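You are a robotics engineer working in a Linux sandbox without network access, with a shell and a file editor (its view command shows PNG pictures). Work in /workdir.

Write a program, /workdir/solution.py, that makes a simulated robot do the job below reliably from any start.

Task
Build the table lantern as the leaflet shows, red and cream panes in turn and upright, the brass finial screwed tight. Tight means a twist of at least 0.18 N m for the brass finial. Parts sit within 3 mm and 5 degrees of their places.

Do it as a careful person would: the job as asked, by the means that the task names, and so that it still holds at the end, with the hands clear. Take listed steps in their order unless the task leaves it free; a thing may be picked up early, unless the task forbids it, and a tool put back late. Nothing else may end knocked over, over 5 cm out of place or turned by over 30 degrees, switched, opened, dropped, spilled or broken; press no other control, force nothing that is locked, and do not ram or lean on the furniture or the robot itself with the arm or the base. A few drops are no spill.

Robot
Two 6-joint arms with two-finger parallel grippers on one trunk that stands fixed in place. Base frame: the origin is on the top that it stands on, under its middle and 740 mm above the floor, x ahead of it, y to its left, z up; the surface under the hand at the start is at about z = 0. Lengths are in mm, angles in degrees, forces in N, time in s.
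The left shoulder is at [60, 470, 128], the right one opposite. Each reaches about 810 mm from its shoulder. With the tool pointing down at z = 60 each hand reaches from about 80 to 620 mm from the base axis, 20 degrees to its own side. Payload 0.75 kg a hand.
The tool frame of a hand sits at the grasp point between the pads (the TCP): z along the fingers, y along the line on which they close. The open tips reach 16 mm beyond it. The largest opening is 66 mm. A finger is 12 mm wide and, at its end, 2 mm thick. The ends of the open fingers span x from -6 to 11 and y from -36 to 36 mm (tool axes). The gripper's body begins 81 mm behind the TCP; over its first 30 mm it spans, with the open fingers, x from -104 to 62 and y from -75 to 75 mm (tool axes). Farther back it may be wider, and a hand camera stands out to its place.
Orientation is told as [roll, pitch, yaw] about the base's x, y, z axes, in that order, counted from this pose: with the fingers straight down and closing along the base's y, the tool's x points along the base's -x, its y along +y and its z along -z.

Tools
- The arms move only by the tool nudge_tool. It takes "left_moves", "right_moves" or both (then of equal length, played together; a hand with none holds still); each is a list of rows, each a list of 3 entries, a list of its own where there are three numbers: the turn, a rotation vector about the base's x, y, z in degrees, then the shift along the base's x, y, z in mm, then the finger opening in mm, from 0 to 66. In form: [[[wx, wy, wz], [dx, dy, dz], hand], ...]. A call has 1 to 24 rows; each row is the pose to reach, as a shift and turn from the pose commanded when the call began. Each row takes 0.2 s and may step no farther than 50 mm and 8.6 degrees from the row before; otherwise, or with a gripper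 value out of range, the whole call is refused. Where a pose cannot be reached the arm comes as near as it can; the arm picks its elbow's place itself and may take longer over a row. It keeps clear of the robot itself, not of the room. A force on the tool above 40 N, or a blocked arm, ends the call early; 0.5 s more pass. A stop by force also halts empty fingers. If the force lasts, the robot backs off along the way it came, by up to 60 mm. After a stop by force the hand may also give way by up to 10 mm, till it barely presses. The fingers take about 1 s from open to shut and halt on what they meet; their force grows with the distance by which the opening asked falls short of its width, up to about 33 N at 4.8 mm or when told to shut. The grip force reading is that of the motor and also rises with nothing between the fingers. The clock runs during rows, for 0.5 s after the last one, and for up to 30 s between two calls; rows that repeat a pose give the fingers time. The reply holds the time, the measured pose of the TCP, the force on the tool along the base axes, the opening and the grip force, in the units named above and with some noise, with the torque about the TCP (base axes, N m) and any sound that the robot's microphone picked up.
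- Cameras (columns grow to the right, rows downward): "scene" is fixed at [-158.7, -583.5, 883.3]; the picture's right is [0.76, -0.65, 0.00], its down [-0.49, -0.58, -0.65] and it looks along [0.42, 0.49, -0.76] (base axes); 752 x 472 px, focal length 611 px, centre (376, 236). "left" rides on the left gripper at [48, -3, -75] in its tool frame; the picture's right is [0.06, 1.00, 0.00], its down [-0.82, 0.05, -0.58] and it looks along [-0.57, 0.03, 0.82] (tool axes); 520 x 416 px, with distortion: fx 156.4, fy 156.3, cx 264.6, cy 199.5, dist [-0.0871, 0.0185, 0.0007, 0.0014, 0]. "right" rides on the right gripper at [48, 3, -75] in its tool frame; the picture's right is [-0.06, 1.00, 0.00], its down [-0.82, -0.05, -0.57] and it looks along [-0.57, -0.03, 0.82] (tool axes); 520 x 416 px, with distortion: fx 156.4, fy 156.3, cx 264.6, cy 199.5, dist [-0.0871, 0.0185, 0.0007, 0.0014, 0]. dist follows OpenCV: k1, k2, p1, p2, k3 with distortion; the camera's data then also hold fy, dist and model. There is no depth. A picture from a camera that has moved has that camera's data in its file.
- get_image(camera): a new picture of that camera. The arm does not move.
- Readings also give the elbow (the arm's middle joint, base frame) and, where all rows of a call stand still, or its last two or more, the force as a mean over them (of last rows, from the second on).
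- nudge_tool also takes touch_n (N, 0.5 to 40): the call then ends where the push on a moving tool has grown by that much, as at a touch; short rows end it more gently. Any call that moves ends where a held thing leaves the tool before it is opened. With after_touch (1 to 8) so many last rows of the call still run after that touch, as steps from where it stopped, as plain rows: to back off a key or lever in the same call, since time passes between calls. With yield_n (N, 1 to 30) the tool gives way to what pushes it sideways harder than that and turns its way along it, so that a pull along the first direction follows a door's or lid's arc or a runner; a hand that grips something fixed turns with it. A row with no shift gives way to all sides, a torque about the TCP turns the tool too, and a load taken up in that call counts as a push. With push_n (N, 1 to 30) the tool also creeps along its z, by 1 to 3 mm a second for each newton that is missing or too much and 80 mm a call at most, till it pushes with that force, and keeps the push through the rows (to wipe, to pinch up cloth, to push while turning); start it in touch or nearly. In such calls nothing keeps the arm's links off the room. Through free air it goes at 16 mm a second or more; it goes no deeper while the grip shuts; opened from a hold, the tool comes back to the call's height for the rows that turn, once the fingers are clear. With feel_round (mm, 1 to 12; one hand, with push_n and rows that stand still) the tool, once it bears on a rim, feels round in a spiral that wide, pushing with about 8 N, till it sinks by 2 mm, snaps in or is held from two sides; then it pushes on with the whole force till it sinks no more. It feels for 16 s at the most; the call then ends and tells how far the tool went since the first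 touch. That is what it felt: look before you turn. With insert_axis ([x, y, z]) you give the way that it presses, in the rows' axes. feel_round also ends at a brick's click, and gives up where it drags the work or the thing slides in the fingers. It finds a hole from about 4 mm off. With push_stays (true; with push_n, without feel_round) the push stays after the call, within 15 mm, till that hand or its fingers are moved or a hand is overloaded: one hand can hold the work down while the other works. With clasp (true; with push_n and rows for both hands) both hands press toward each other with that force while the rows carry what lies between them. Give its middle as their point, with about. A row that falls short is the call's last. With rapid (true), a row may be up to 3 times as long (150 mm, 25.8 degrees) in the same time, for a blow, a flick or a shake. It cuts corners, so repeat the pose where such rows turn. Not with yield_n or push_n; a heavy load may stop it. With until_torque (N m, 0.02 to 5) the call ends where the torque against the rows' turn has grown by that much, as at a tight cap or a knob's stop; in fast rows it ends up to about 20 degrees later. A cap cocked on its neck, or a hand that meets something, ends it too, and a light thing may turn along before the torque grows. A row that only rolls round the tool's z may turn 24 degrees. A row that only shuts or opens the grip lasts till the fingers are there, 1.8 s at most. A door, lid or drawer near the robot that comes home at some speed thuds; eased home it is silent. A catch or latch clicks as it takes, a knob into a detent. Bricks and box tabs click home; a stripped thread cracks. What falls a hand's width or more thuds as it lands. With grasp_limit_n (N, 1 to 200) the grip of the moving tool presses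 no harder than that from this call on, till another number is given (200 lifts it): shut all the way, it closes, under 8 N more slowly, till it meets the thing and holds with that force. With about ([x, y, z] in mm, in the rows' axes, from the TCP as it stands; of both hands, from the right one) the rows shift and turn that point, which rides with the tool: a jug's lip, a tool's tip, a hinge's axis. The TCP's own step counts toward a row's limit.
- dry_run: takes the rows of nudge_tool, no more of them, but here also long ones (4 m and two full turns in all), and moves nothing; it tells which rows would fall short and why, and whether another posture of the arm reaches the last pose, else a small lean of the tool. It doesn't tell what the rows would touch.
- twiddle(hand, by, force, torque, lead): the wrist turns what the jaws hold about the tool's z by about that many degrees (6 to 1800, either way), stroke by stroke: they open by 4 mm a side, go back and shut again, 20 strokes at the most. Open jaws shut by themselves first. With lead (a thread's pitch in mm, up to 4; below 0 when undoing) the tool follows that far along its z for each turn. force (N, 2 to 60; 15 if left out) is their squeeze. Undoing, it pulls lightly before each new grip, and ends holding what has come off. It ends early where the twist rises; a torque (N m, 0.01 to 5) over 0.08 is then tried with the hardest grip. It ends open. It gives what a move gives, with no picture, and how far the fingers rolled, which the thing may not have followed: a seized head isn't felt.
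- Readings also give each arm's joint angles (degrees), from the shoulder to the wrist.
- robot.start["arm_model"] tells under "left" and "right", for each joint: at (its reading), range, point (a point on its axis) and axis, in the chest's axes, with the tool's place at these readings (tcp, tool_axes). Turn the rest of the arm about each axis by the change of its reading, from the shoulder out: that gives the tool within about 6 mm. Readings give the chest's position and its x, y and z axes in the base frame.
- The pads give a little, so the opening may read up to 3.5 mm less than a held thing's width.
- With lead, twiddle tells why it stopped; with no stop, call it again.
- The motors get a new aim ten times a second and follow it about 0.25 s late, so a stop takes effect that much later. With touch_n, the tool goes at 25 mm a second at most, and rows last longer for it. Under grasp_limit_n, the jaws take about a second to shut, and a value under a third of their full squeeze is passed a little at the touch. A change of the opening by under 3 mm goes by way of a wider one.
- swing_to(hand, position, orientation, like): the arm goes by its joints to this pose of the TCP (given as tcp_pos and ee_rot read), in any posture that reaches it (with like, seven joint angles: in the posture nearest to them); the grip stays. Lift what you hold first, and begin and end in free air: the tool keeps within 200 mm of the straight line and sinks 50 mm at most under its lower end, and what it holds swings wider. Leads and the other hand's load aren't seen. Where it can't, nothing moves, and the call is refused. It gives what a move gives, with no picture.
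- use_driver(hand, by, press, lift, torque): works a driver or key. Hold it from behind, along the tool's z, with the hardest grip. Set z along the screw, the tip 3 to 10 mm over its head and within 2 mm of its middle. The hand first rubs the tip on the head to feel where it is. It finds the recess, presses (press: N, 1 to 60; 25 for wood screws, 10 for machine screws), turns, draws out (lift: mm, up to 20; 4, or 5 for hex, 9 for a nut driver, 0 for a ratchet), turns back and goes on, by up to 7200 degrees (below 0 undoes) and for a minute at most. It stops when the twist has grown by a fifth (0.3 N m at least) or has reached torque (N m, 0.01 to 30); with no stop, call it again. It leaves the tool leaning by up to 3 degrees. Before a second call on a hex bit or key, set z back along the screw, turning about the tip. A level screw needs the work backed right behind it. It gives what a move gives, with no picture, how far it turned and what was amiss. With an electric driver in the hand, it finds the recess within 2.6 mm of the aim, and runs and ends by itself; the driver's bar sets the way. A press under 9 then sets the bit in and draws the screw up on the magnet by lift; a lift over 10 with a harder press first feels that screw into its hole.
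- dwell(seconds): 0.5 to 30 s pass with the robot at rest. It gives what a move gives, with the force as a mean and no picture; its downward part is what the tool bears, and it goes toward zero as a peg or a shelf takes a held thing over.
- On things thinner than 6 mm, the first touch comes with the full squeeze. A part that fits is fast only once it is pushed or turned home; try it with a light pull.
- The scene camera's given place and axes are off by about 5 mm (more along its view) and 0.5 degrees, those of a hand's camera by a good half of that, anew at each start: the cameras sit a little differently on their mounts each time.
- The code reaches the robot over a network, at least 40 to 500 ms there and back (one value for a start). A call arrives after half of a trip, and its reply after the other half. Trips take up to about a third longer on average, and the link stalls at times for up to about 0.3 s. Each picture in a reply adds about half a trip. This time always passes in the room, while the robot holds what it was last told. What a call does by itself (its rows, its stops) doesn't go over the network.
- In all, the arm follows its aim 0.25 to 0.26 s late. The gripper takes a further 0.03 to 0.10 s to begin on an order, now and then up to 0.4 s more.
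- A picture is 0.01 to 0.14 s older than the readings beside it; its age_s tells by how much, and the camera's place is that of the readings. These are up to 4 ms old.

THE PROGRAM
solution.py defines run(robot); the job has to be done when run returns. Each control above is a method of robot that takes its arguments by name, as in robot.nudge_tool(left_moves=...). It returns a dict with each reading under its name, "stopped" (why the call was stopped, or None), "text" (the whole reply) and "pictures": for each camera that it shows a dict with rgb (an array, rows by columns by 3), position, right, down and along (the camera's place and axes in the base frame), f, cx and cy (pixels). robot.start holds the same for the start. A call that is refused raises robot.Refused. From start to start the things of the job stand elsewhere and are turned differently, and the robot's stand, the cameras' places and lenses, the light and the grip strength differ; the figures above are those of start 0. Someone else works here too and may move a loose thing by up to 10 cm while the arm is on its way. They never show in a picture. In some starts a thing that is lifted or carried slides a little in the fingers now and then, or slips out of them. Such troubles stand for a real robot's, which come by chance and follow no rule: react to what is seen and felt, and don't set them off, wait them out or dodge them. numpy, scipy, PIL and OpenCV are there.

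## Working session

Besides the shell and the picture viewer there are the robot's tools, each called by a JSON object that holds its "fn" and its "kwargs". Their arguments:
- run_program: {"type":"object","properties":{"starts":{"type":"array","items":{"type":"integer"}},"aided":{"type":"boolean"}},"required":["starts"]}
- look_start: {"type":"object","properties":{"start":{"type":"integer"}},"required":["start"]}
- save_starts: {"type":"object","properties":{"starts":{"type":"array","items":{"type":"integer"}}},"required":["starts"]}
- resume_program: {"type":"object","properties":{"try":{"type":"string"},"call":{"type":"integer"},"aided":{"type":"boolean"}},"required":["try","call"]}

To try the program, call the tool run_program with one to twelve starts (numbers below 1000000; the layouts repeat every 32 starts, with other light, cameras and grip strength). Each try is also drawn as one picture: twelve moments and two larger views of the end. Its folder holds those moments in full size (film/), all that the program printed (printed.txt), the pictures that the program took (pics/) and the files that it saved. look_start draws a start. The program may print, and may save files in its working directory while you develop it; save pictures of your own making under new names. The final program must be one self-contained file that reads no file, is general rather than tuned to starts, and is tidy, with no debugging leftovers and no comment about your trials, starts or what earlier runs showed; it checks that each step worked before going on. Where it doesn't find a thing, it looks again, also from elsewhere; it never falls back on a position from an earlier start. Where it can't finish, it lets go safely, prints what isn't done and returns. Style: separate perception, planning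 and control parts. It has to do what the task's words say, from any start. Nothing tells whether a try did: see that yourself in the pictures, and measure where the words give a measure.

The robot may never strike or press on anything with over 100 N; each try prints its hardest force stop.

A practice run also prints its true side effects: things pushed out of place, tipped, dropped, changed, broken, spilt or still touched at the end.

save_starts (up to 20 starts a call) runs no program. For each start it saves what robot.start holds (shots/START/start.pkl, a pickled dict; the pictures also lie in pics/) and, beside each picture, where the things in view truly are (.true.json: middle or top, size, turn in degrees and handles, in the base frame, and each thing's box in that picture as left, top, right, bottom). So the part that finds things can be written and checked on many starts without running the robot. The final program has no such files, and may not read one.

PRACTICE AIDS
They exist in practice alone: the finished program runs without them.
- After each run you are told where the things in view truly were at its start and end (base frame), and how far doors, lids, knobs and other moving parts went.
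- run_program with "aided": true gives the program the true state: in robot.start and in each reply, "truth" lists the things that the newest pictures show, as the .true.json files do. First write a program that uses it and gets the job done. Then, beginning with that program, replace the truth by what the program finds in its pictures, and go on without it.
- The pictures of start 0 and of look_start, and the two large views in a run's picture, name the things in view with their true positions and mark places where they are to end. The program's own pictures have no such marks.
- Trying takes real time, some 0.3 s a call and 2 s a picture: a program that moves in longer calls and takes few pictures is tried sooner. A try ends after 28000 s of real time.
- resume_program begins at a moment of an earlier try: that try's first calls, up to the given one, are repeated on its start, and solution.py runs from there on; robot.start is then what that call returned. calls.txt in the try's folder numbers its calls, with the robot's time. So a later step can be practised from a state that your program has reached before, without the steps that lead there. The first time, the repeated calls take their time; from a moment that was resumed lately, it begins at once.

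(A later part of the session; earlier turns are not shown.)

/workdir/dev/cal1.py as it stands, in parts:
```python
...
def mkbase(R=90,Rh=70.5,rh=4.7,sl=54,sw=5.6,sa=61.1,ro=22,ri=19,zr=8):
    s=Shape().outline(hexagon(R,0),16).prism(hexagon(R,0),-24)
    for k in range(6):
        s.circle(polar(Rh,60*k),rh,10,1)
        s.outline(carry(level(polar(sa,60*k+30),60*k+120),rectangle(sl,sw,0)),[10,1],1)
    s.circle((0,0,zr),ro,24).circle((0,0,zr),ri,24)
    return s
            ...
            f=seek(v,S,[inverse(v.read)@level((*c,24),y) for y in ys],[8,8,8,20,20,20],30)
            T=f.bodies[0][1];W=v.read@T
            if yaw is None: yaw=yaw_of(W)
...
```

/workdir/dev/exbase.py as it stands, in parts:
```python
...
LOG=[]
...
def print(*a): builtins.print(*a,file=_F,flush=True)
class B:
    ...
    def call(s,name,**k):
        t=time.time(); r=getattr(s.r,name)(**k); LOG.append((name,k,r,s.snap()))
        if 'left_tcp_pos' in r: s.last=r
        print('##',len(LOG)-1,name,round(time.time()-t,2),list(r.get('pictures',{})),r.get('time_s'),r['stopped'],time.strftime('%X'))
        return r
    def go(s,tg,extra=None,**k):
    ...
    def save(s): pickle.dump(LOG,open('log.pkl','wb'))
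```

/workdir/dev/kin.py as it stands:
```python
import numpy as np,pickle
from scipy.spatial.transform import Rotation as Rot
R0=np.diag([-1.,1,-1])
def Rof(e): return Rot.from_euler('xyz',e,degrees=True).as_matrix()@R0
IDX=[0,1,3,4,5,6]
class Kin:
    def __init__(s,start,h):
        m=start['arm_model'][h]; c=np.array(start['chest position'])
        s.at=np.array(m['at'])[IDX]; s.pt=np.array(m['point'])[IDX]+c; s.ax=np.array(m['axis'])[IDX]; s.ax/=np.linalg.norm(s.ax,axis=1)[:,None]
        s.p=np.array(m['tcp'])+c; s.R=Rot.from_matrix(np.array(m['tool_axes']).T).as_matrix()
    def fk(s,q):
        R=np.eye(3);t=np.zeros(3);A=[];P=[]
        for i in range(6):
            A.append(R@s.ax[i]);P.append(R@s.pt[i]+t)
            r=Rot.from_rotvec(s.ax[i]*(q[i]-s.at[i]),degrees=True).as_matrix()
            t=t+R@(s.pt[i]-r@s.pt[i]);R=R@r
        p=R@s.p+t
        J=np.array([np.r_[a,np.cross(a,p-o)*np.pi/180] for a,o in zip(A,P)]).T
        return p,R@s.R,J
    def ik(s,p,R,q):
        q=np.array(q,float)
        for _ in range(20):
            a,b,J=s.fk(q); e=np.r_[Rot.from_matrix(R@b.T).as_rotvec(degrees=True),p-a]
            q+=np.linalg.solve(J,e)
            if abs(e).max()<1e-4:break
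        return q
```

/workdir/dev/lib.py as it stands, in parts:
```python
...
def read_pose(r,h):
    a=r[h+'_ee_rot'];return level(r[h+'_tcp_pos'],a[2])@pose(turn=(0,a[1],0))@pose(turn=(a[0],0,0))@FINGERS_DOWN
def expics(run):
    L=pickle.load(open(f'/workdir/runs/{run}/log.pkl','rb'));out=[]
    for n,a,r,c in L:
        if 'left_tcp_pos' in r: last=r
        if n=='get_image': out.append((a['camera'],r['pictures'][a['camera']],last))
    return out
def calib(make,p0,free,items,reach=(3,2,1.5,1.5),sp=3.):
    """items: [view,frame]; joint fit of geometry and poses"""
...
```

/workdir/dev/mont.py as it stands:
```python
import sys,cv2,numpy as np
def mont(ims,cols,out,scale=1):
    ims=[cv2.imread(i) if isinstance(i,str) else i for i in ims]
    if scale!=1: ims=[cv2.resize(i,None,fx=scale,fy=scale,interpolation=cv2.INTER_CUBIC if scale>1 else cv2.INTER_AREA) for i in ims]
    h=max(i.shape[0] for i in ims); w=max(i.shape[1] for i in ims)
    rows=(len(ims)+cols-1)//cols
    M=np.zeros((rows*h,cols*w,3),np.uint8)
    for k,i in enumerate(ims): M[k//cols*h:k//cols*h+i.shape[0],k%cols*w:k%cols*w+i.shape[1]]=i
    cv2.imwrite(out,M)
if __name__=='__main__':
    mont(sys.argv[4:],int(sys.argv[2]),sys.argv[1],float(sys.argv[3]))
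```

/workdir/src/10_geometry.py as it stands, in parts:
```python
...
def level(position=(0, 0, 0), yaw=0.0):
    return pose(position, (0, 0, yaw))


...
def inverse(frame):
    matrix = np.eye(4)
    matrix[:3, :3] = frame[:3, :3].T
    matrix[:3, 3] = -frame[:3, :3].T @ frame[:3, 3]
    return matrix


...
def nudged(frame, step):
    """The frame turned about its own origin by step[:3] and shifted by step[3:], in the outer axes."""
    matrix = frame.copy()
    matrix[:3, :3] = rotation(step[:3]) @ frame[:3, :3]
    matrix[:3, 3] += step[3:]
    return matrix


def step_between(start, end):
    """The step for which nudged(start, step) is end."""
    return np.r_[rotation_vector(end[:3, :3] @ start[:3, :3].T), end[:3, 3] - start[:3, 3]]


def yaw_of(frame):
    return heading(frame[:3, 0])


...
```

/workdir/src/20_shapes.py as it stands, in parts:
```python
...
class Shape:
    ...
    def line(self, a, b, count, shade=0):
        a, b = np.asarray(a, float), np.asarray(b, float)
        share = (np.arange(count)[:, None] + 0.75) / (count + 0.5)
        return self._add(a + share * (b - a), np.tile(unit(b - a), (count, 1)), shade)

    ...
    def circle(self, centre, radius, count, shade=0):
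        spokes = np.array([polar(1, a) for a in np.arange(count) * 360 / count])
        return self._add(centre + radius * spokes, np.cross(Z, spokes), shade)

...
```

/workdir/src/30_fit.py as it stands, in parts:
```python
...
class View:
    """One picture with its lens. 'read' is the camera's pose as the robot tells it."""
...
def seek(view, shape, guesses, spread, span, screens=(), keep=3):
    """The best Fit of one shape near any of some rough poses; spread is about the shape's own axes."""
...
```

View /workdir/v/a.png

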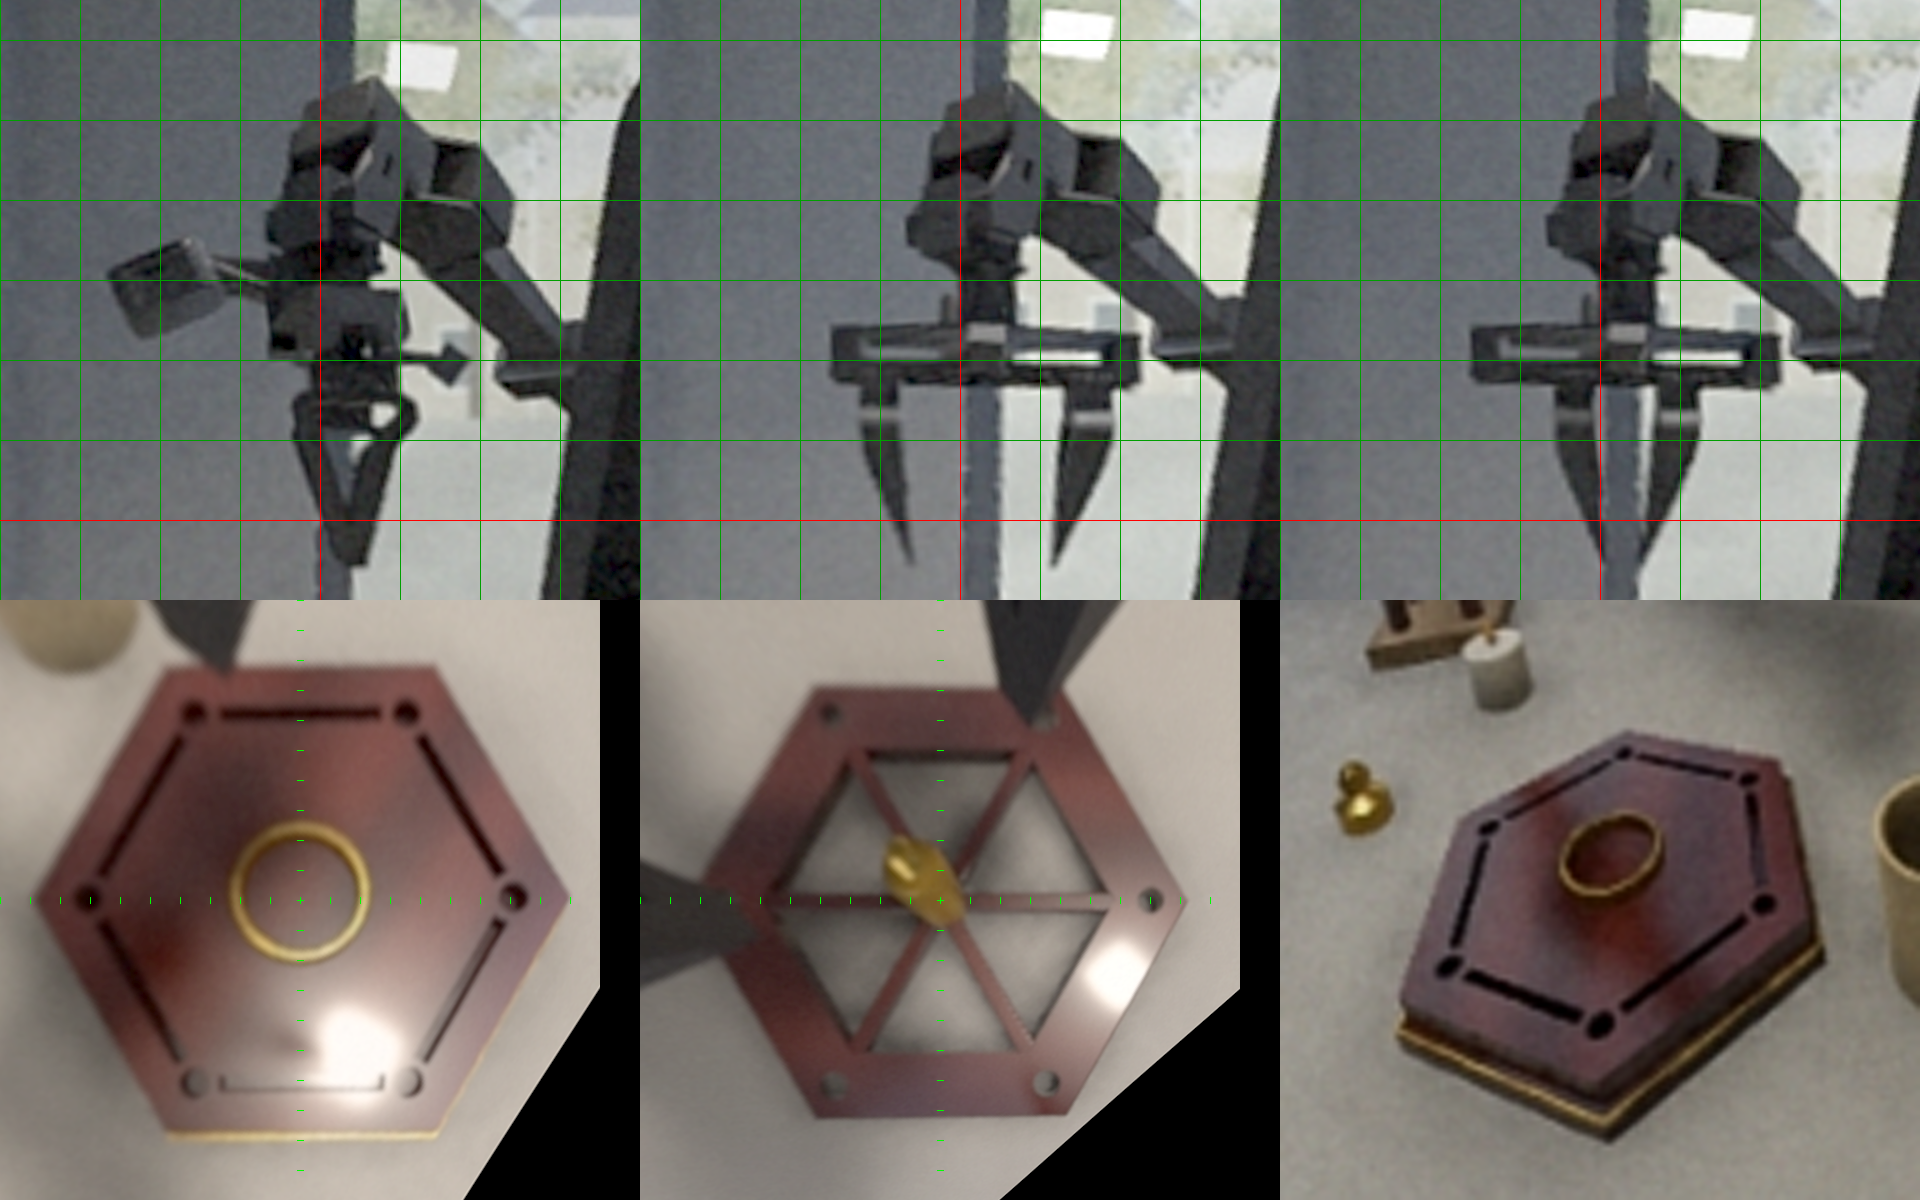

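```bash
cd /workdir; grep -m6 '^right \[256' runs/006_start8/out.txt; cat > dev/lay.py <<'E'
from lib import *
from cal1 import mkbase
import collections
S=mkbase();out={}
for s in range(40):
    st=pickle.load(open(f'shots/{s}/start.pkl','rb'));best=None
    for cam in ['scene','left','right']:
        v=View(st['pictures'][cam])
        if cam!='scene': v.clear&=~ndimage.binary_dilation(ndimage.binary_opening(v.smooth.max(2)<42,iterations=5),iterations=4)
        f=seek(v,S,[inverse(v.read)@level((x,y,24),a) for a in range(0,60,10) for x in (220,330) for y in (-20,80,180)],[1,1,8,20,20,3] if cam=='scene' else [4,4,8,20,20,8],50,keep=5)
        q=f.total*f.quality*(1.3 if cam=='scene' else 1)
        if best is None or q>best[0]: best=(q,v.read@f.bodies[0][1],cam)
    W=best[1];b=W[:2,3]
    g=collections.defaultdict(list)
    for t in json.load(open(f'shots/{s}/pics/000_scene.true.json'))['things']:
        g[t['name']].append(t['centre'][:2])
        if t['tilt']: print('tilt',t)
    dl=lambda p:norm(np.array(p)-[60,470],axis=-1).round().astype(int);dr=lambda p:norm(np.array(p)-[60,-470],axis=-1).round().astype(int)
    pn=g['red pane']+g['cream pane']
    print(s,best[2][0],int(best[0]),b.round().astype(int),round(yaw_of(W)%60),'base',dl(b),dr(b),'|panesL',dl(pn).min(),dl(pn).max(),'R',dr(pn).min(),dr(pn).max(),'|postL',dl(g['lantern post']).min(),dl(g['lantern post']).max(),*[f"|{n.split()[1]} {dl(g[n][0])} {dr(g[n][0])}" for n in ['green roof','crown frame','battery candle','amber shade']])
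    out[s]=(b,yaw_of(W))
pickle.dump(out,open('dev/bases.pkl','wb'))
E
python3 dev/lay.py
```

```text
right [256. 176. 300.] [ 0  0 50] err [  28.1 -208.   -17.4] [0.0, -0.2, 33.3] [-2.2, -5.5, -2.0] 65.9 0.0
right [256. 176. 170.] [ 0  0 50] err [  24.2 -208.7  -36.7] [-1.3, 2.0, 33.4] [5.5, 11.1, 1.6] 65.9 0.0
right [256. 176. 125.] [ 0  0 50] err [  23.4 -210.6  -26.2] [-0.7, 1.0, 33.4] [3.7, 6.5, 0.9] 65.9 0.0
right [256. 176. 125.] [  0   0 120] err [  23.2 -210.8  -26.7] [1.0, 0.8, 103.4] [-2.8, -2.5, -1.6] 65.9 0.1
right [256. 176. 125.] [  0   0 190] err [  22.6 -211.9  -25.7] [1.5, -0.9, 173.2] [-3.5, -6.1, -2.2] 65.9 0.0
right [256. 176. 125.] [ 0  0 50] err [  24.4 -211.1  -25.5] [-0.7, 1.0, 33.7] [2.8, 5.3, 1.6] 65.9 0.1Traceback (most recent call last):
  File "/workdir/dev/lay.py", line 11, in <module>
    q=f.total*f.quality*(1.3 if cam=='scene' else 1)
      ^^^^^^^
AttributeError: 'NoneType' object has no attribute 'total'
```

```bash
cd /workdir; grep -v None runs/006_start*/out.txt | grep '##' | cut -c1-300; python3 - <<'E'
import pickle
for run in ['006_start8','006_start4']:
  L=pickle.load(open(f'runs/{run}/log.pkl','rb'));k=0
  for n,a,r,c in L[60:]:
    if n=='nudge_tool' and 'left_moves' not in a:
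        print([l for l in r['text'].split('\n') if not l.startswith(('left_','chest','right_ft','right_w','right_g'))],r['stopped']);k+=1
        if k==2:break
E
sed -i 's/q=f.total\*f.quality/q=0 if f is None else f.total*f.quality/' dev/lay.py; python3 dev/lay.py
```

```text
['time_s: 63.4', 'right_tcp_pos: [284.1, -32.0, 282.6]', 'right_ee_rot: [0.0, -0.2, 33.3]', 'right_joint angles: [62.9, 41.5, 0.0, 14.2, -0.1, 124.1, 29.6]', 'right_elbow: [171.1, -253.0, 313.0]', 'right hand out of reach, approached as far as the arm can: row 13 (row 13: joint 5 at its end (1 is at the shoulder); short by 12.0 mm and 1.0 degrees)', "right joints allow a turn about the tool's z of: [140.0, -200.0]"] None
['time_s: 65.3', 'right_tcp_pos: [280.2, -32.7, 133.3]', 'right_ee_rot: [-1.3, 2.0, 33.4]', 'right_joint angles: [63.3, 29.4, 0.0, 65.8, -0.1, 87.3, 29.9]', 'right_elbow: [148.8, -292.0, 360.0]', "right joints allow a turn about the tool's z of: [140.0, -200.0]"] None
['time_s: 68.0', 'right_tcp_pos: [316.3, -44.0, 282.7]', 'right_ee_rot: [0.6, -1.8, 34.1]', 'right_joint angles: [59.0, 40.3, 0.0, 16.6, -0.2, 121.3, 24.8]', 'right_elbow: [183.1, -265.0, 317.9]', 'right hand out of reach, approached as far as the arm can: row 12 (row 12: joint 5 at its end (1 is at the shoulder); short by 8.0 mm and 1.0 degrees)', "right joints allow a turn about the tool's z of: [150.0, -200.0]"] None
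['time_s: 70.0', 'right_tcp_pos: [313.6, -46.8, 136.5]', 'right_ee_rot: [-1.0, 1.6, 34.5]', 'right_joint angles: [59.1, 29.8, 0.0, 64.5, -0.2, 87.6, 24.6]', 'right_elbow: [163.3, -298.2, 358.8]', "right joints allow a turn about the tool's z of: [150.0, -200.0]"] None
0 s 318 [267  26] 30 base 490 538 |panesL 635 740 R 201 320 |postL 111 210 |roof 759 464 |frame 302 879 |candle 297 673 |shade 601 542
1 s 302 [303 124] 31 base 423 642 |panesL 634 745 R 301 408 |postL 151 235 |roof 704 574 |frame 391 1026 |candle 544 689 |shade 562 522
2 s 327 [319 175] 29 base 393 695 |panesL 625 714 R 311 436 |postL 248 315 |roof 658 598 |frame 453 1026 |candle 218 813 |shade 380 572
3 s 303 [312   6] 30 base 528 539 |panesL 628 722 R 266 373 |postL 166 254 |roof 777 459 |frame 462 848 |candle 600 671 |shade 666 610
4 s 291 [306 145] 30 base 408 662 |panesL 650 761 R 264 366 |postL 174 237 |roof 724 541 |frame 413 1074 |candle 493 760 |shade 210 752
5 s 281 [288  26] 30 base 499 546 |panesL 642 734 R 244 349 |postL 236 335 |roof 789 448 |frame 448 790 |candle 260 680 |shade 782 158
6 s 284 [323  31] 30 base 511 566 |panesL 623 719 R 265 365 |postL 155 255 |roof 780 501 |frame 423 849 |candle 676 409 |shade 715 226
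7 l 193 [263  70] 30 base 448 577 |panesL 650 746 R 233 359 |postL 168 270 |roof 727 485 |frame 390 834 |candle 421 521 |shade 590 598
8 s 324 [255 175] 30 base 353 674 |panesL 558 631 R 310 411 |postL 187 281 |roof 651 563 |frame 420 861 |candle 204 977 |shade 489 687
9 s 301 [262  64] 30 base 453 571 |panesL 622 716 R 299 415 |postL 164 264 |roof 858 455 |frame 355 881 |candle 304 710 |shade 729 212
10 s 291 [261  81] 30 base 438 586 |panesL 616 704 R 301 419 |postL 217 305 |roof 728 495 |frame 449 945 |candle 502 693 |shade 592 359
11 s 277 [272  90] 30 base 435 598 |panesL 608 723 R 229 354 |postL 145 238 |roof 744 448 |frame 363 865 |candle 338 711 |shade 510 660
12 s 320 [307 119] 30 base 429 638 |panesL 595 694 R 312 420 |postL 130 186 |roof 709 548 |frame 407 938 |candle 536 507 |shade 241 777
13 l 262 [260  80] 28 base 439 585 |panesL 572 665 R 304 395 |postL 163 258 |roof 744 466 |frame 391 909 |candle 494 640 |shade 776 172
14 l 267 [291 118] 27 base 421 632 |panesL 561 681 R 353 431 |postL 131 196 |roof 792 467 |frame 426 980 |candle 354 602 |shade 579 740
15 s 339 [209  65] 30 base 432 555 |panesL 652 745 R 241 350 |postL 163 263 |roof 687 456 |frame 270 844 |candle 374 742 |shade 693 248
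16 l 124 [235  84] 24 base 424 581 |panesL 655 741 R 223 325 |postL 200 291 |roof 725 441 |frame 385 883 |candle 331 614 |shade 493 669
17 s 296 [220  20] 30 base 478 515 |panesL 667 749 R 224 338 |postL 156 259 |roof 745 417 |frame 388 760 |candle 191 760 |shade 618 358
18 s 304 [271 176] 30 base 362 680 |panesL 502 584 R 376 475 |postL 127 221 |roof 722 445 |frame 378 1048 |candle 254 687 |shade 538 610
19 s 327 [250  78] 30 base 436 580 |panesL 639 736 R 278 392 |postL 127 217 |roof 774 462 |frame 353 959 |candle 290 653 |shade 645 295
20 r 204 [320  21] 25 base 519 556 |panesL 649 725 R 272 398 |postL 196 299 |roof 785 486 |frame 379 837 |candle 181 877 |shade 680 634
21 s 282 [284  93] 30 base 439 606 |panesL 645 735 R 215 335 |postL 154 246 |roof 738 445 |frame 357 825 |candle 351 589 |shade 611 572
22 r 259 [249  63] 29 base 449 565 |panesL 661 739 R 213 317 |postL 184 248 |roof 743 448 |frame 427 852 |candle 298 645 |shade 529 659
23 s 317 [325 147] 30 base 418 672 |panesL 657 745 R 264 390 |postL 132 234 |roof 702 551 |frame 385 1004 |candle 234 741 |shade 552 506
24 s 336 [259  85] 30 base 434 589 |panesL 665 761 R 243 357 |postL 122 211 |roof 742 485 |frame 336 914 |candle 570 442 |shade 589 638
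25 s 286 [213   0] 30 base 494 494 |panesL 651 744 R 237 342 |postL 150 252 |roof 731 421 |frame 328 877 |candle 425 677 |shade 726 255
26 s 295 [311  16] 30 base 519 547 |panesL 616 737 R 260 342 |postL 236 320 |roof 820 450 |frame 420 854 |candle 214 726 |shade 674 614
27 r 203 [305 165] 32 base 392 680 |panesL 510 605 R 361 486 |postL 155 254 |roof 683 586 |frame 397 1048 |candle 390 860 |shade 721 293
28 s 339 [293 131] 30 base 411 645 |panesL 652 751 R 240 365 |postL 172 259 |roof 672 522 |frame 304 1033 |candle 559 636 |shade 444 515
29 s 282 [193 121] 31 base 374 606 |panesL 599 715 R 270 350 |postL 195 284 |roof 654 475 |frame 363 919 |candle 209 750 |shade 387 553
30 r 279 [310 119] 29 base 431 640 |panesL 622 710 R 272 384 |postL 161 229 |roof 737 468 |frame 422 907 |candle 329 636 |shade 540 735
31 s 293 [244  64] 30 base 446 565 |panesL 642 753 R 282 387 |postL 194 280 |roof 858 489 |frame 405 867 |candle 173 769 |shade 583 368
32 s 329 [257  20] 30 base 492 528 |panesL 635 740 R 201 320 |postL 111 210 |roof 759 464 |frame 302 879 |candle 297 673 |shade 601 542
33 s 348 [314 111] 29 base 440 634 |panesL 634 745 R 301 408 |postL 151 235 |roof 704 574 |frame 391 1026 |candle 544 689 |shade 562 522
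34 s 300 [318 179] 30 base 389 698 |panesL 626 714 R 311 435 |postL 248 315 |roof 658 598 |frame 453 1026 |candle 218 813 |shade 380 572
35 s 295 [306  21] 30 base 512 549 |panesL 628 722 R 266 373 |postL 166 255 |roof 777 459 |frame 462 848 |candle 600 671 |shade 666 610
36 s 324 [310 136] 30 base 417 656 |panesL 650 761 R 264 366 |postL 174 237 |roof 724 541 |frame 413 1074 |candle 493 760 |shade 210 752
37 s 305 [303  22] 30 base 510 549 |panesL 642 734 R 245 349 |postL 236 335 |roof 789 448 |frame 448 790 |candle 260 680 |shade 782 158
38 r 243 [298  12] 30 base 517 537 |panesL 623 719 R 265 365 |postL 155 255 |roof 780 501 |frame 423 849 |candle 676 409 |shade 715 226
39 s 265 [265  87] 30 base 435 593 |panesL 650 746 R 233 359 |postL 168 270 |roof 727 485 |frame 390 834 |candle 421 521 |shade 590 598
```

```bash
cd /workdir; sed -i 's/            T=f.bodies\[0\]\[1\];W=v.read@T/            if f is None or f.quality<0.6: continue\n&/' dev/cal1.py; python3 dev/cal1.py >/dev/null; cat > dev/cal2.py <<'E'
from lib import *
from cal1 import mkbase
res=pickle.load(open('dev/cal1.pkl','rb'));items=[]
for run in ['006_start0','006_start38','006_start4','006_start8']:
    P=expics(run)
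    for h in ['left','right']:
        if h=='right' and run[-2:] in('t4','t8'): continue
        for i,(cam,p,r) in enumerate([p for p in P if p[0]==h][:23]):
            if (run,h,i) not in res: continue
            v=View(p);v.clear&=~ndimage.binary_dilation(ndimage.binary_opening(v.smooth.max(2)<42,iterations=5),iterations=4)
            items.append([v,res[run,h,i][0],(run,h,i),r])
p0=dict(R=90,Rh=70.5,rh=4.7,sl=54,sw=5.6,sa=61.1,ro=22,ri=19,zr=8)
for key in sorted({it[2][:2] for it in items}):
    print(key,end='');calib(mkbase,p0,list(p0)[1:],[it for it in items if it[2][:2]==key])
pickle.dump([(it[2],it[1],it[0].read,{k:v for k,v in it[3].items() if k not in('pictures','truth')}) for it in items],open('dev/cal2.pkl','wb'))
E
python3 dev/cal2.py; cat > dev/cal3.py <<'E'
from lib import *
from kin import Kin,IDX
from scipy.optimize import least_squares
D=pickle.load(open('dev/cal2.pkl','rb'))
for key in sorted({d[0][:2] for d in D}):
    run,h=key;st=pickle.load(open(f'shots/{run.split("start")[1]}/start.pkl','rb'));k=Kin(st,h)
    d=[x for x in D if x[0][:2]==key];Q=[]
    for _,T,read,r in d:
        Tr=read_pose(r,h);M=inverse(Tr)@read;Q.append((r,M,T,read))
    Ms=np.array([step_between(Q[0][1],q[1]) for q in Q]);M0=nudged(Q[0][1],Ms.mean(0))
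    qs=[k.ik((read@inverse(M0))[:3,3],(read@inverse(M0))[:3,:3],np.array(r[h+'_joint angles'])[IDX]) for r,M,T,read in Q]
    c0=np.mean([(q[3]@q[2])[:2,3] for q in Q],0);y0=30+60*round((yaw_of(Q[0][3]@Q[0][2])-30)/60)
    def f(x,raw=False):
        o=[]
        for q,(r,M,T,read) in zip(qs,Q):
            p,R,_=k.fk(q+x[:6]);F=np.eye(4);F[:3,:3]=R;F[:3,3]=p
            o.append(step_between(level((*(c0+x[12:14]),24+x[14]),y0),F@nudged(M0,x[6:12])@T))
        o=np.array(o)
        return o if raw else np.r_[(o/[.2,.2,.1,.5,.5,.5]).ravel(),x[:6]/3,x[6:9]/.3,x[9:12]/3,x[14]/1]
    s=least_squares(f,np.zeros(15));o=f(s.x,True)
    print(key,'M',M0[:3,3],Ms.std(0),'\n  dq',s.x[:6],'mount',s.x[6:12],'c',c0+s.x[12:14],s.x[14].round(1),'rms',o.std(0))
    if run=='006_start38' and h=='left': print(np.c_[o,np.array(qs)])
E
python3 dev/cal3.py
```

```text
('006_start0', 'left'){'Rh': (71.1, 0.07), 'rh': (4.5, 0.05), 'sl': (54.11, 0.18), 'sw': (4.84, 0.06), 'sa': (61.51, 0.04), 'ro': (22.06, 0.08), 'ri': (19.03, 0.08), 'zr': (7.87, 0.26)}
('006_start0', 'right'){'Rh': (70.82, 0.06), 'rh': (4.96, 0.04), 'sl': (54.6, 0.17), 'sw': (5.37, 0.05), 'sa': (61.32, 0.04), 'ro': (21.57, 0.06), 'ri': (19.4, 0.06), 'zr': (8.16, 0.16)}
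('006_start38', 'left'){'Rh': (70.88, 0.08), 'rh': (4.9, 0.05), 'sl': (54.56, 0.21), 'sw': (5.36, 0.06), 'sa': (61.37, 0.04), 'ro': (21.81, 0.09), 'ri': (19.37, 0.08), 'zr': (7.96, 0.2)}
('006_start38', 'right'){'Rh': (70.89, 0.07), 'rh': (4.69, 0.05), 'sl': (54.31, 0.2), 'sw': (5.21, 0.06), 'sa': (61.4, 0.04), 'ro': (21.81, 0.08), 'ri': (19.08, 0.08), 'zr': (8.18, 0.14)}
('006_start4', 'left'){'Rh': (70.97, 0.07), 'rh': (4.9, 0.05), 'sl': (54.65, 0.19), 'sw': (5.33, 0.06), 'sa': (61.45, 0.04), 'ro': (21.75, 0.13), 'ri': (19.25, 0.14), 'zr': (7.77, 0.4)}
('006_start8', 'left'){'Rh': (71.0, 0.07), 'rh': (4.81, 0.04), 'sl': (54.49, 0.16), 'sw': (5.21, 0.06), 'sa': (61.45, 0.04), 'ro': (21.78, 0.11), 'ri': (19.29, 0.11), 'zr': (7.96, 0.34)}
('006_start0', 'left') M [ 47.28  -3.   -75.95] [0.17 0.12 0.1  0.54 0.34 0.66] 
  dq [-0.17 -0.05 -0.06  0.51 -1.99 -5.68] mount [-0.09 -0.35  0.05 -0.42  1.25  3.76] c [262.87  19.24] 0.3 rms [0.14 0.1  0.06 0.22 0.3  0.27]
('006_start0', 'right') M [ 47.12   2.39 -74.47] [0.14 0.12 0.11 0.55 0.52 0.56] 
  dq [-0.11 -0.88  0.6   0.38 -1.46  1.27] mount [-0.02 -0.35  0.01  1.74  1.04  3.28] c [258.33  19.47] 0.3 rms [0.23 0.13 0.08 0.24 0.28 0.45]
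('006_start38', 'left') M [ 47.37  -2.64 -75.96] [0.15 0.13 0.09 0.56 0.48 0.57] 
  dq [ 0.19 -0.07  0.02  0.05  2.44 -4.62] mount [-0.1  -0.29  0.06 -3.   -1.51  2.36] c [296.93  18.11] 0.6 rms [0.15 0.15 0.1  0.24 0.33 0.32]
[[   0.53   -0.34    0.33   -0.34   -0.9    -0.46   59.98   40.47   12.77    0.44  124.88   13.58]
 [   0.     -0.12   -0.02   -0.08    0.09   -0.44   59.97   25.98   67.75    0.42   88.32   13.03]
 [  -0.01    0.31   -0.06    0.22   -0.03    0.25   59.95   26.03   75.09    0.43   80.     12.97]
 [   0.09   -0.13    0.05    0.07   -0.14   -0.08   60.19   26.04   75.1    -0.49   80.06   83.05]
 [  -0.02    0.2     0.04   -0.07    0.14   -0.04   60.27   26.01   74.34   -0.79   81.    153.01]
 [   0.      0.15   -0.04    0.13    0.09    0.25   59.96   25.92   74.63    0.23   80.4    13.12]
 [  -0.11   -0.04    0.13    0.05    0.27    0.19   59.72   25.86   74.42    0.72   81.07  -57.22]
 [  -0.26   -0.05    0.15   -0.07   -0.26    0.04   59.78   26.09   73.34    0.07   82.09 -126.97]
 [  -0.02   -0.25    0.08   -0.82   -0.12   -0.4    54.28   31.88   61.78    0.43   86.61    6.89]
 [  -0.1    -0.03   -0.14    0.09   -0.8     0.15   55.7    17.08   87.45    0.44   77.31    8.48]
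 [   0.26    0.25   -0.01    0.31    0.13    0.33   63.98   20.61   80.07    0.42   79.33   16.78]
 [   0.04    0.18   -0.     -0.09    0.79   -0.11   63.25   37.34   52.63    0.43   90.22   16.19]
 [  -0.03    0.15   -0.05    0.02    0.29    0.28   59.9    26.81   75.33    0.45   79.9    12.7 ]
 [  -0.1     0.05   -0.07    0.36    0.14    0.05   62.93   26.86   74.16   -7.33   82.06   16.87]
 [  -0.03    0.07   -0.04    0.02   -0.11    0.07   59.88   26.77   74.73    0.3    80.37   12.69]
 [  -0.05    0.02   -0.08   -0.08   -0.06    0.31   56.63   26.2    76.49    8.44   78.49    8.06]
 [  -0.04    0.05   -0.06   -0.04    0.05   -0.05   59.61   26.24   75.29    0.64   80.15   12.45]
 [  -0.02    0.13   -0.08   -0.12   -0.1     0.15   59.34   30.31   66.6     1.67   90.95   12.25]
 [  -0.12   -0.01   -0.01    0.35    0.01    0.2    59.66   27.07   74.51    0.49   80.82   12.54]
 [  -0.      0.     -0.03    0.11    0.18    0.05   60.38   21.51   83.58   -1.06   69.06   13.74]
 [  -0.18    0.04   -0.07    0.12    0.03   -0.27   59.93   24.29   76.07    0.39   79.6    12.92]
 [  -0.08    0.03   -0.05    0.06    0.1     0.58   59.96   26.82   81.88    0.37   71.08   12.95]
 [   0.07    0.03    0.02   -0.16    0.22   -0.9    59.94   26.08   62.74    0.38   93.54   13.  ]]
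('006_start38', 'right') M [ 46.95   3.29 -74.33] [0.15 0.12 0.09 0.6  0.48 0.69] 
  dq [ 0.42 -0.66  0.64 -0.95 -1.68  0.14] mount [-0.25 -0.25 -0.02  0.13  2.14  0.17] c [308.92  19.63] -0.0 rms [0.3  0.12 0.05 0.23 0.21 0.44]
('006_start4', 'left') M [ 47.4   -3.27 -75.89] [0.13 0.11 0.11 0.54 0.36 0.43] 
  dq [-1.32 -0.07 -0.19  3.06 -1.28  0.08] mount [-0.1   0.18  0.01  3.15 -1.38 -1.62] c [311.36 118.48] -0.3 rms [0.38 0.25 0.1  0.45 0.4  0.45]
('006_start8', 'left') M [ 47.87  -2.7  -75.74] [0.12 0.11 0.07 0.44 0.25 0.46] 
  dq [-0.29  0.18 -0.82  0.75 -1.82 -1.41] mount [-0.22 -0.3  -0.01  2.57  2.35  2.19] c [264.29 168.71] 0.2 rms [0.42 0.16 0.04 0.29 0.31 0.26]
```

```bash
cd /workdir; cat > dev/cal4.py <<'E'
from lib import *
from kin import Kin,IDX,Rof
from scipy.optimize import least_squares
for runs in [['005_start0','006_start0'],['005_start1'],['005_start2'],['005_start3'],['006_start38']]:
  for h in ['left','right']:
    D=[]
    for run in runs:
        L=pickle.load(open(f'runs/{run}/log.pkl','rb'));k=Kin(L[0][2],h)
        for n,a,r,c in L:
            if n=='get_image':continue
            if h+' hand out of reach' in r['text']: break
            if n=='nudge_tool' and h+'_moves' not in a: continue
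            q0=np.array(r[h+'_joint angles'])[IDX]
            q=k.ik(np.array(r[h+'_tcp_pos']),Rof(r[h+'_ee_rot']),q0); qc=k.ik(*c[h],q0)
            J=k.fk(q)[2].copy();J[3:]*=180/np.pi/1000
            D.append((q,q-qc,J,np.r_[r[h+'_ft_torque'],r[h+'_ft_force']]))
    if len(D)<10: continue
    def f(x,raw=False):
        o=[]
        for q,e,J,w in D:
            tau=x[:6]*e-x[6:12];Jv=J[3:];F=np.linalg.solve(Jv@Jv.T+np.eye(3)*x[12]**2,Jv@tau)
            o.append(F-w[3:])
        return np.array(o) if raw else np.r_[np.ravel(o),x[6:12]*[3,.1,.1,3,3,3],x[:6]*.01]
    s=least_squares(f,np.r_[np.ones(6),np.zeros(6),.02],loss='soft_l1')
    print(runs,h,len(D),s.x,f(s.x,True).std(0), 'range',np.percentile([d[1] for d in D],[3,97],axis=0).T.ravel())
E
python3 dev/cal4.py
```

```text
['005_start0', '006_start0'] left 82 [ 0.63  0.75  4.66  0.11  2.41  0.99  0.01 -0.19  1.    0.08 -0.07 -0.    0.  ] [1.82 2.43 1.74] range [-0.23  0.41 -0.56  1.79 -0.73  1.07 -0.46  0.24 -0.47  0.7  -0.43  0.28]
['005_start0', '006_start0'] right 83 [ 0.21  1.06  7.63  0.03  1.98 -5.03  0.06  0.5   0.15 -0.03 -0.12 -0.   -0.15] [1.96 2.64 1.85] range [-0.02  0.5  -0.06  2.11 -0.71  0.77 -0.68 -0.18 -0.24  0.66 -0.35  0.3 ]
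['005_start1'] left 80 [ 0.63  0.89  5.17  0.12  2.71  1.    0.07  0.1   2.15  0.01 -0.08 -0.   -0.  ] [1.62 2.07 1.72] range [-0.31  0.24 -0.6   1.71 -0.31  1.22 -0.31  0.31 -0.41  0.44 -0.49  0.25]
['005_start1'] right 80 [ 1.04  0.85  6.64  0.97 -0.26  6.86 -0.05  0.01  0.34 -0.02 -0.09 -0.    0.2 ] [1.99 2.56 1.74] range [-0.35  0.28 -0.47  1.59 -0.86  0.5  -0.15  0.13  0.09  0.95 -0.47  0.21]
['005_start2'] left 80 [ 1.01  0.82  6.39  1.17  2.8   1.    0.06  0.5   3.27  0.07 -0.01  0.    0.  ] [1.47 1.83 1.51] range [-0.06  0.48 -0.48  1.68 -0.04  1.3  -0.58  0.15 -0.6   0.38 -0.3   0.52]
['005_start2'] right 80 [  0.28   0.96   6.88   0.53   2.68 -15.36  -0.02  -1.31   0.79  -0.01  -0.4   -0.    -0.1 ] [1.38 1.73 1.29] range [-0.26  0.22 -0.87  1.38 -0.89  0.43 -0.32  0.33  0.21  1.04 -0.25  0.35]
['005_start3'] left 80 [ 1.26  1.2   7.81  1.2   2.54 -1.54  0.06 -0.28  0.1   0.02 -0.04 -0.   -0.17] [1.15 1.4  1.25] range [-0.15  0.34 -0.43  1.75 -0.89  0.56 -0.39  0.14  0.18  0.82 -0.34  0.3 ]
['005_start3'] right 80 [  0.67   0.94   7.56   0.17   2.84 -16.95   0.01   0.21   2.59   0.02  -0.02  -0.    -0.12] [1.24 1.56 1.15] range [-0.37  0.18 -0.61  1.53 -0.26  0.98 -0.25  0.31 -0.45  0.37 -0.78  0.12]
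```

```bash
cd /workdir; cat dev/exbase.py dev/kin.py > solution.py; cat >> solution.py <<'E'
def run(robot):
    b=B(robot); rng=np.random.default_rng(int(abs(robot.start['left_tcp_pos'][0]*10)))
    K={h:Kin(robot.start,h) for h in b.w}
    d=np.array([.27,1.12,.7,.27,.42,.35])
    def q(h): r=b.last; return K[h].ik(np.array(r[h+'_tcp_pos']),Rof(r[h+'_ee_rot']),np.array(r[h+'_joint angles'])[IDX])
    def send(Q):
        a={}
        for h in Q:
            rows=[]
            for x in Q[h]:
                p,R,_=K[h].fk(x); rows.append([Rot.from_matrix(R@b.cR[h].T).as_rotvec(degrees=True).tolist(),(p-b.cp[h]).tolist(),66])
            a[h+'_moves']=rows; b.cp[h]=p; b.cR[h]=R
        b.call('nudge_tool',**a); LOG[-1]=LOG[-1]+(Q,{h:q(h) for h in Q})
    try:
        b.go({'left':([400,200,190],[0,0,0],66),'right':([380,-200,190],[0,0,0],66)})
        U={h:K[h].ik(b.cp[h],b.cR[h],q(h)) for h in K}; E={h:[] for h in K}
        sg=np.array([1,-1,1,1,1,1])
        for s in (1,-1,1,-1):
            send({h:[U[h]+sg*s*a for a in (-.5,.5,1.3,2,2.5)] for h in K})
            for h in K: E[h].append(q(h)-U[h]-sg*s*2.5)
        C={h:np.mean(E[h],0) for h in K}; print(E,C)
        for i in range(110):
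            n=int(rng.choice([1,2,4])); Q={}
            for h in K:
                m=np.array([1,1,1,0,0,0]) if (h=='left')==(i<55) else np.array([0,0,0,1,1,1])
                q0=q(h)-C[h]; s=np.sign(rng.normal(size=6)-(q0-U[h])*.4)*m; D=rng.uniform(-.15,.6,6)*s
                Q[h]=[q0+D+d*s]*n+[q0+D*(D*s>0)]
            send(Q)
            if i%10==5: b.call('dwell',seconds=2); LOG[-1]=LOG[-1]+(None,{h:q(h) for h in Q})
    finally: b.save()
E
```

```text
(no output)
```

{"fn": "run_program", "kwargs": {"starts": [1,2]}}

```text
start 1: the program ran to its end; ended at 174 s after 126 calls; force stops 0; side effects: none; picture: runs/007_start1/film.png
truly, at the start (base frame, mm): battery candle middle [454.0, 95.0, 28.0], turned -85.0 degrees; amber shade middle [330.0, -23.0, 33.0], turned 74.0 degrees; lantern post middle [172.0, 368.0, 63.0], turned 62.0 degrees; red pane middle [225.0, -142.0, 58.0], turned -101.0 degrees; lantern post middle [151.0, 328.0, 63.0], turned 62.0 degrees; cream pane middle [211.0, -210.0, 58.0], turned -101.0 degrees; lantern post middle [130.0, 289.0, 63.0], turned 62.0 degrees; red pane middle [276.0, -152.0, 58.0], turned -101.0 degrees; lantern post middle [217.0, 345.0, 63.0], turned 62.0 degrees; cream pane middle [262.0, -220.0, 58.0], turned -101.0 degrees; lantern post middle [195.0, 305.0, 63.0], turned 62.0 degrees; red pane middle [327.0, -162.0, 58.0], turned -101.0 degrees; lantern post middle [174.0, 265.0, 63.0], turned 62.0 degrees; cream pane middle [313.0, -231.0, 58.0], turned -101.0 degrees; crown frame middle [451.0, 479.0, 29.0], turned 55.0 degrees; green roof middle [489.0, -88.0, 21.0], turned -89.0 degrees
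truly, at the end (base frame, mm): battery candle middle [454.0, 95.0, 28.0], turned -85.0 degrees; amber shade middle [330.0, -23.0, 33.0], turned 74.0 degrees; lantern post middle [172.0, 368.0, 63.0], turned 62.0 degrees; red pane middle [225.0, -142.0, 58.0], turned -101.0 degrees; lantern post middle [151.0, 328.0, 63.0], turned 62.0 degrees; cream pane middle [211.0, -210.0, 58.0], turned -101.0 degrees; lantern post middle [130.0, 289.0, 63.0], turned 62.0 degrees; red pane middle [276.0, -152.0, 58.0], turned -101.0 degrees; lantern post middle [217.0, 345.0, 63.0], turned 62.0 degrees; cream pane middle [262.0, -220.0, 58.0], turned -101.0 degrees; lantern post middle [195.0, 305.0, 63.0], turned 62.0 degrees; red pane middle [327.0, -162.0, 58.0], turned -101.0 degrees; lantern post middle [174.0, 265.0, 63.0], turned 62.0 degrees; cream pane middle [313.0, -231.0, 58.0], turned -101.0 degrees; crown frame middle [451.0, 479.0, 29.0], turned 55.0 degrees; green roof middle [489.0, -88.0, 21.0], turned -89.0 degrees

start 2: the program ran to its end; ended at 210 s after 126 calls; force stops 0; side effects: none; picture: runs/007_start2/film.png
truly, at the start (base frame, mm): battery candle middle [224.0, 326.0, 28.0], turned -5.0 degrees; amber shade middle [134.0, 97.0, 33.0], turned -86.0 degrees; lantern post middle [307.0, 452.0, 63.0], turned 89.0 degrees; red pane middle [211.0, -159.0, 58.0], turned -60.0 degrees; lantern post middle [306.0, 407.0, 63.0], turned 89.0 degrees; cream pane middle [245.0, -220.0, 58.0], turned -60.0 degrees; lantern post middle [306.0, 362.0, 63.0], turned 89.0 degrees; red pane middle [256.0, -133.0, 58.0], turned -60.0 degrees; lantern post middle [357.0, 452.0, 63.0], turned 89.0 degrees; cream pane middle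 [290.0, -194.0, 58.0], turned -60.0 degrees; lantern post middle [356.0, 407.0, 63.0], turned 89.0 degrees; red pane middle [301.0, -107.0, 58.0], turned -60.0 degrees; lantern post middle [356.0, 362.0, 63.0], turned 89.0 degrees; cream pane middle [336.0, -168.0, 58.0], turned -60.0 degrees; crown frame middle [513.0, 451.0, 29.0], turned 5.0 degrees; green roof middle [475.0, -40.0, 21.0], turned -90.0 degrees
truly, at the end (base frame, mm): battery candle middle [224.0, 326.0, 28.0], turned -5.0 degrees; amber shade middle [134.0, 97.0, 33.0], turned -86.0 degrees; lantern post middle [307.0, 452.0, 63.0], turned 89.0 degrees; red pane middle [211.0, -159.0, 58.0], turned -60.0 degrees; lantern post middle [306.0, 407.0, 63.0], turned 89.0 degrees; cream pane middle [245.0, -220.0, 58.0], turned -60.0 degrees; lantern post middle [306.0, 362.0, 63.0], turned 89.0 degrees; red pane middle [256.0, -133.0, 58.0], turned -60.0 degrees; lantern post middle [357.0, 452.0, 63.0], turned 89.0 degrees; cream pane middle [290.0, -194.0, 58.0], turned -60.0 degrees; lantern post middle [356.0, 407.0, 63.0], turned 89.0 degrees; red pane middle [301.0, -107.0, 58.0], turned -60.0 degrees; lantern post middle [356.0, 362.0, 63.0], turned 89.0 degrees; cream pane middle [336.0, -168.0, 58.0], turned -60.0 degrees; crown frame middle [513.0, 451.0, 29.0], turned 5.0 degrees; green roof middle [475.0, -40.0, 21.0], turned -90.0 degrees
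```

```bash
cd /workdir; cat > dev/plot.py <<'E'
import cv2,numpy as np
COL=[(200,0,0),(0,150,0),(0,0,220),(0,150,200),(180,0,180),(150,150,0),(0,0,0)]
def scatter(series,title='',xl=None,yl=None,W=480,H=360,diag=False,line=False):
    im=np.full((H,W,3),255,'u1');A=np.vstack([s for s in series if len(s)])
    xl=xl or (A[:,0].min()-1e-3,A[:,0].max()+1e-3);yl=yl or (A[:,1].min()-1e-3,A[:,1].max()+1e-3)
    f=lambda x,y:(int(35+(x-xl[0])/(xl[1]-xl[0])*(W-45)),int(H-20-(y-yl[0])/(yl[1]-yl[0])*(H-35)))
    def ticks(l):
        s=10**np.floor(np.log10((l[1]-l[0])/4));s*=[k for k in(1,2,5,10) if (l[1]-l[0])/(s*k)<=10][0];return np.arange(np.ceil(l[0]/s),np.floor(l[1]/s)+1)*s
    for x in ticks(xl): cv2.line(im,f(x,yl[0]),f(x,yl[1]),(220,)*3);cv2.putText(im,f'{x:.4g}',(f(x,0)[0]-10,H-5),0,.35,(0,0,0))
    for y in ticks(yl): cv2.line(im,f(xl[0],y),f(xl[1],y),(220,)*3);cv2.putText(im,f'{y:.4g}',(2,f(0,y)[1]+4),0,.35,(0,0,0))
    if diag: cv2.line(im,f(xl[0],xl[0]),f(xl[1],xl[1]),(150,)*3)
    for s,c in zip(series,COL*9):
        for p in s: cv2.circle(im,f(*p),2,c,-1)
        if line and len(s): cv2.polylines(im,[np.array([f(*p) for p in s])],False,c)
    cv2.putText(im,title,(40,12),0,.45,(0,0,0));return im
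E
cat > dev/cal5.py <<'E'
from lib import *
from plot import *
S=[{1:[],2:[],4:[]} for _ in range(6)]
for run in sorted(glob.glob('runs/007*')):
    L=[l for l in pickle.load(open(run+'/log.pkl','rb')) if len(l)>4]
    for a,b in zip(L[4:],L[5:]):
        for h in ['left','right']:
            if b[4] is None: continue
            u=b[4][h][0];n=len(b[4][h])-1
            C=np.mean([l[5][h]-l[4][h][-1] for l in L[:4]],0)
            for j in range(6): S[j][n].append((u[j]+C[j]-a[5][h][j],b[5][h][j]-a[5][h][j]))
    for h in ['left','right']: print(np.array([l[5][h]-l[4][h][-1] for l in L[:4]]).T.round(2).tolist(), '\n creep',np.array([np.array(b[2][h+'_tcp_pos'])-a[2][h+'_tcp_pos'] for a,b in zip(L[4:],L[5:]) if b[4] is None]).round(1).tolist())
mont([scatter([np.array(s[n]) for n in(1,2,4)],f'j{j}',W=620,H=420) for j,s in enumerate(S)],3,'v/a.png')
E
python3 dev/cal5.py
```

```text
[[-0.22, -0.01, -0.14, 0.13], [1.7, -0.39, 1.81, -0.45], [0.01, 1.08, -0.21, 1.07], [-0.02, 0.28, -0.38, 0.28], [-0.41, -0.04, -0.11, 0.03], [-0.34, 0.17, -0.16, 0.3]] 
 creep [[-0.2, 0.4, -0.3], [-0.4, 0.2, -0.4], [0.1, 0.1, 0.2], [0.4, -0.1, 0.6], [0.0, 0.0, 0.3], [-0.1, 0.0, 0.1], [-0.2, -0.1, 0.1], [-0.4, -0.2, 0.6], [0.0, 0.1, 0.2], [-0.2, -0.5, 0.5], [-0.2, -0.1, 0.1]]
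[[-0.24, 0.04, -0.29, -0.03], [1.43, -0.44, 1.63, -0.26], [-0.35, 0.7, -0.6, 0.15], [-0.04, 0.29, -0.19, 0.29], [-0.01, 0.53, 0.19, 0.89], [-0.29, 0.04, -0.34, -0.04]] 
 creep [[0.2, 0.2, 0.5], [0.0, 0.3, 0.5], [0.2, 0.1, 0.5], [-0.1, 0.2, 0.2], [0.1, 0.3, 0.4], [0.2, 0.1, 0.4], [-0.3, -0.1, -0.4], [0.1, 0.0, 0.5], [0.3, 0.6, 1.6], [0.2, 0.3, 0.7], [0.0, -0.1, -0.1]]
[[-0.08, 0.24, 0.03, 0.17], [1.86, -0.27, 1.89, -0.19], [0.12, 1.21, 0.11, 0.92], [-0.23, 0.03, -0.51, 0.21], [-0.49, -0.11, -0.4, 0.35], [-0.11, 0.34, 0.11, 0.35]] 
 creep [[0.0, 0.2, 0.1], [0.1, 0.0, 0.3], [-0.2, 0.4, 0.8], [-0.1, 0.1, 0.1], [-0.2, 0.0, 0.0], [0.0, -0.1, 0.1], [0.2, -0.3, 0.5], [0.0, -0.1, 0.3], [0.1, 0.0, 0.5], [-0.1, -0.2, 0.6], [0.1, 0.0, 0.4]]
[[-0.31, 0.06, -0.16, -0.02], [1.12, -0.87, 1.18, -0.69], [-0.43, 0.31, -0.56, 0.38], [-0.11, 0.27, -0.1, 0.47], [0.31, 0.98, 0.38, 0.83], [-0.35, -0.06, -0.19, -0.05]] 
 creep [[0.1, 0.1, 0.3], [-0.2, 0.0, -0.1], [0.1, 0.2, 0.2], [0.0, -0.2, 0.0], [0.2, 0.1, 0.2], [0.5, 0.3, 0.7], [-0.2, 0.0, -0.1], [1.0, 0.4, 1.9], [0.3, 0.0, 1.0], [0.4, 0.5, 0.7], [-0.3, 0.0, -0.2]]
```

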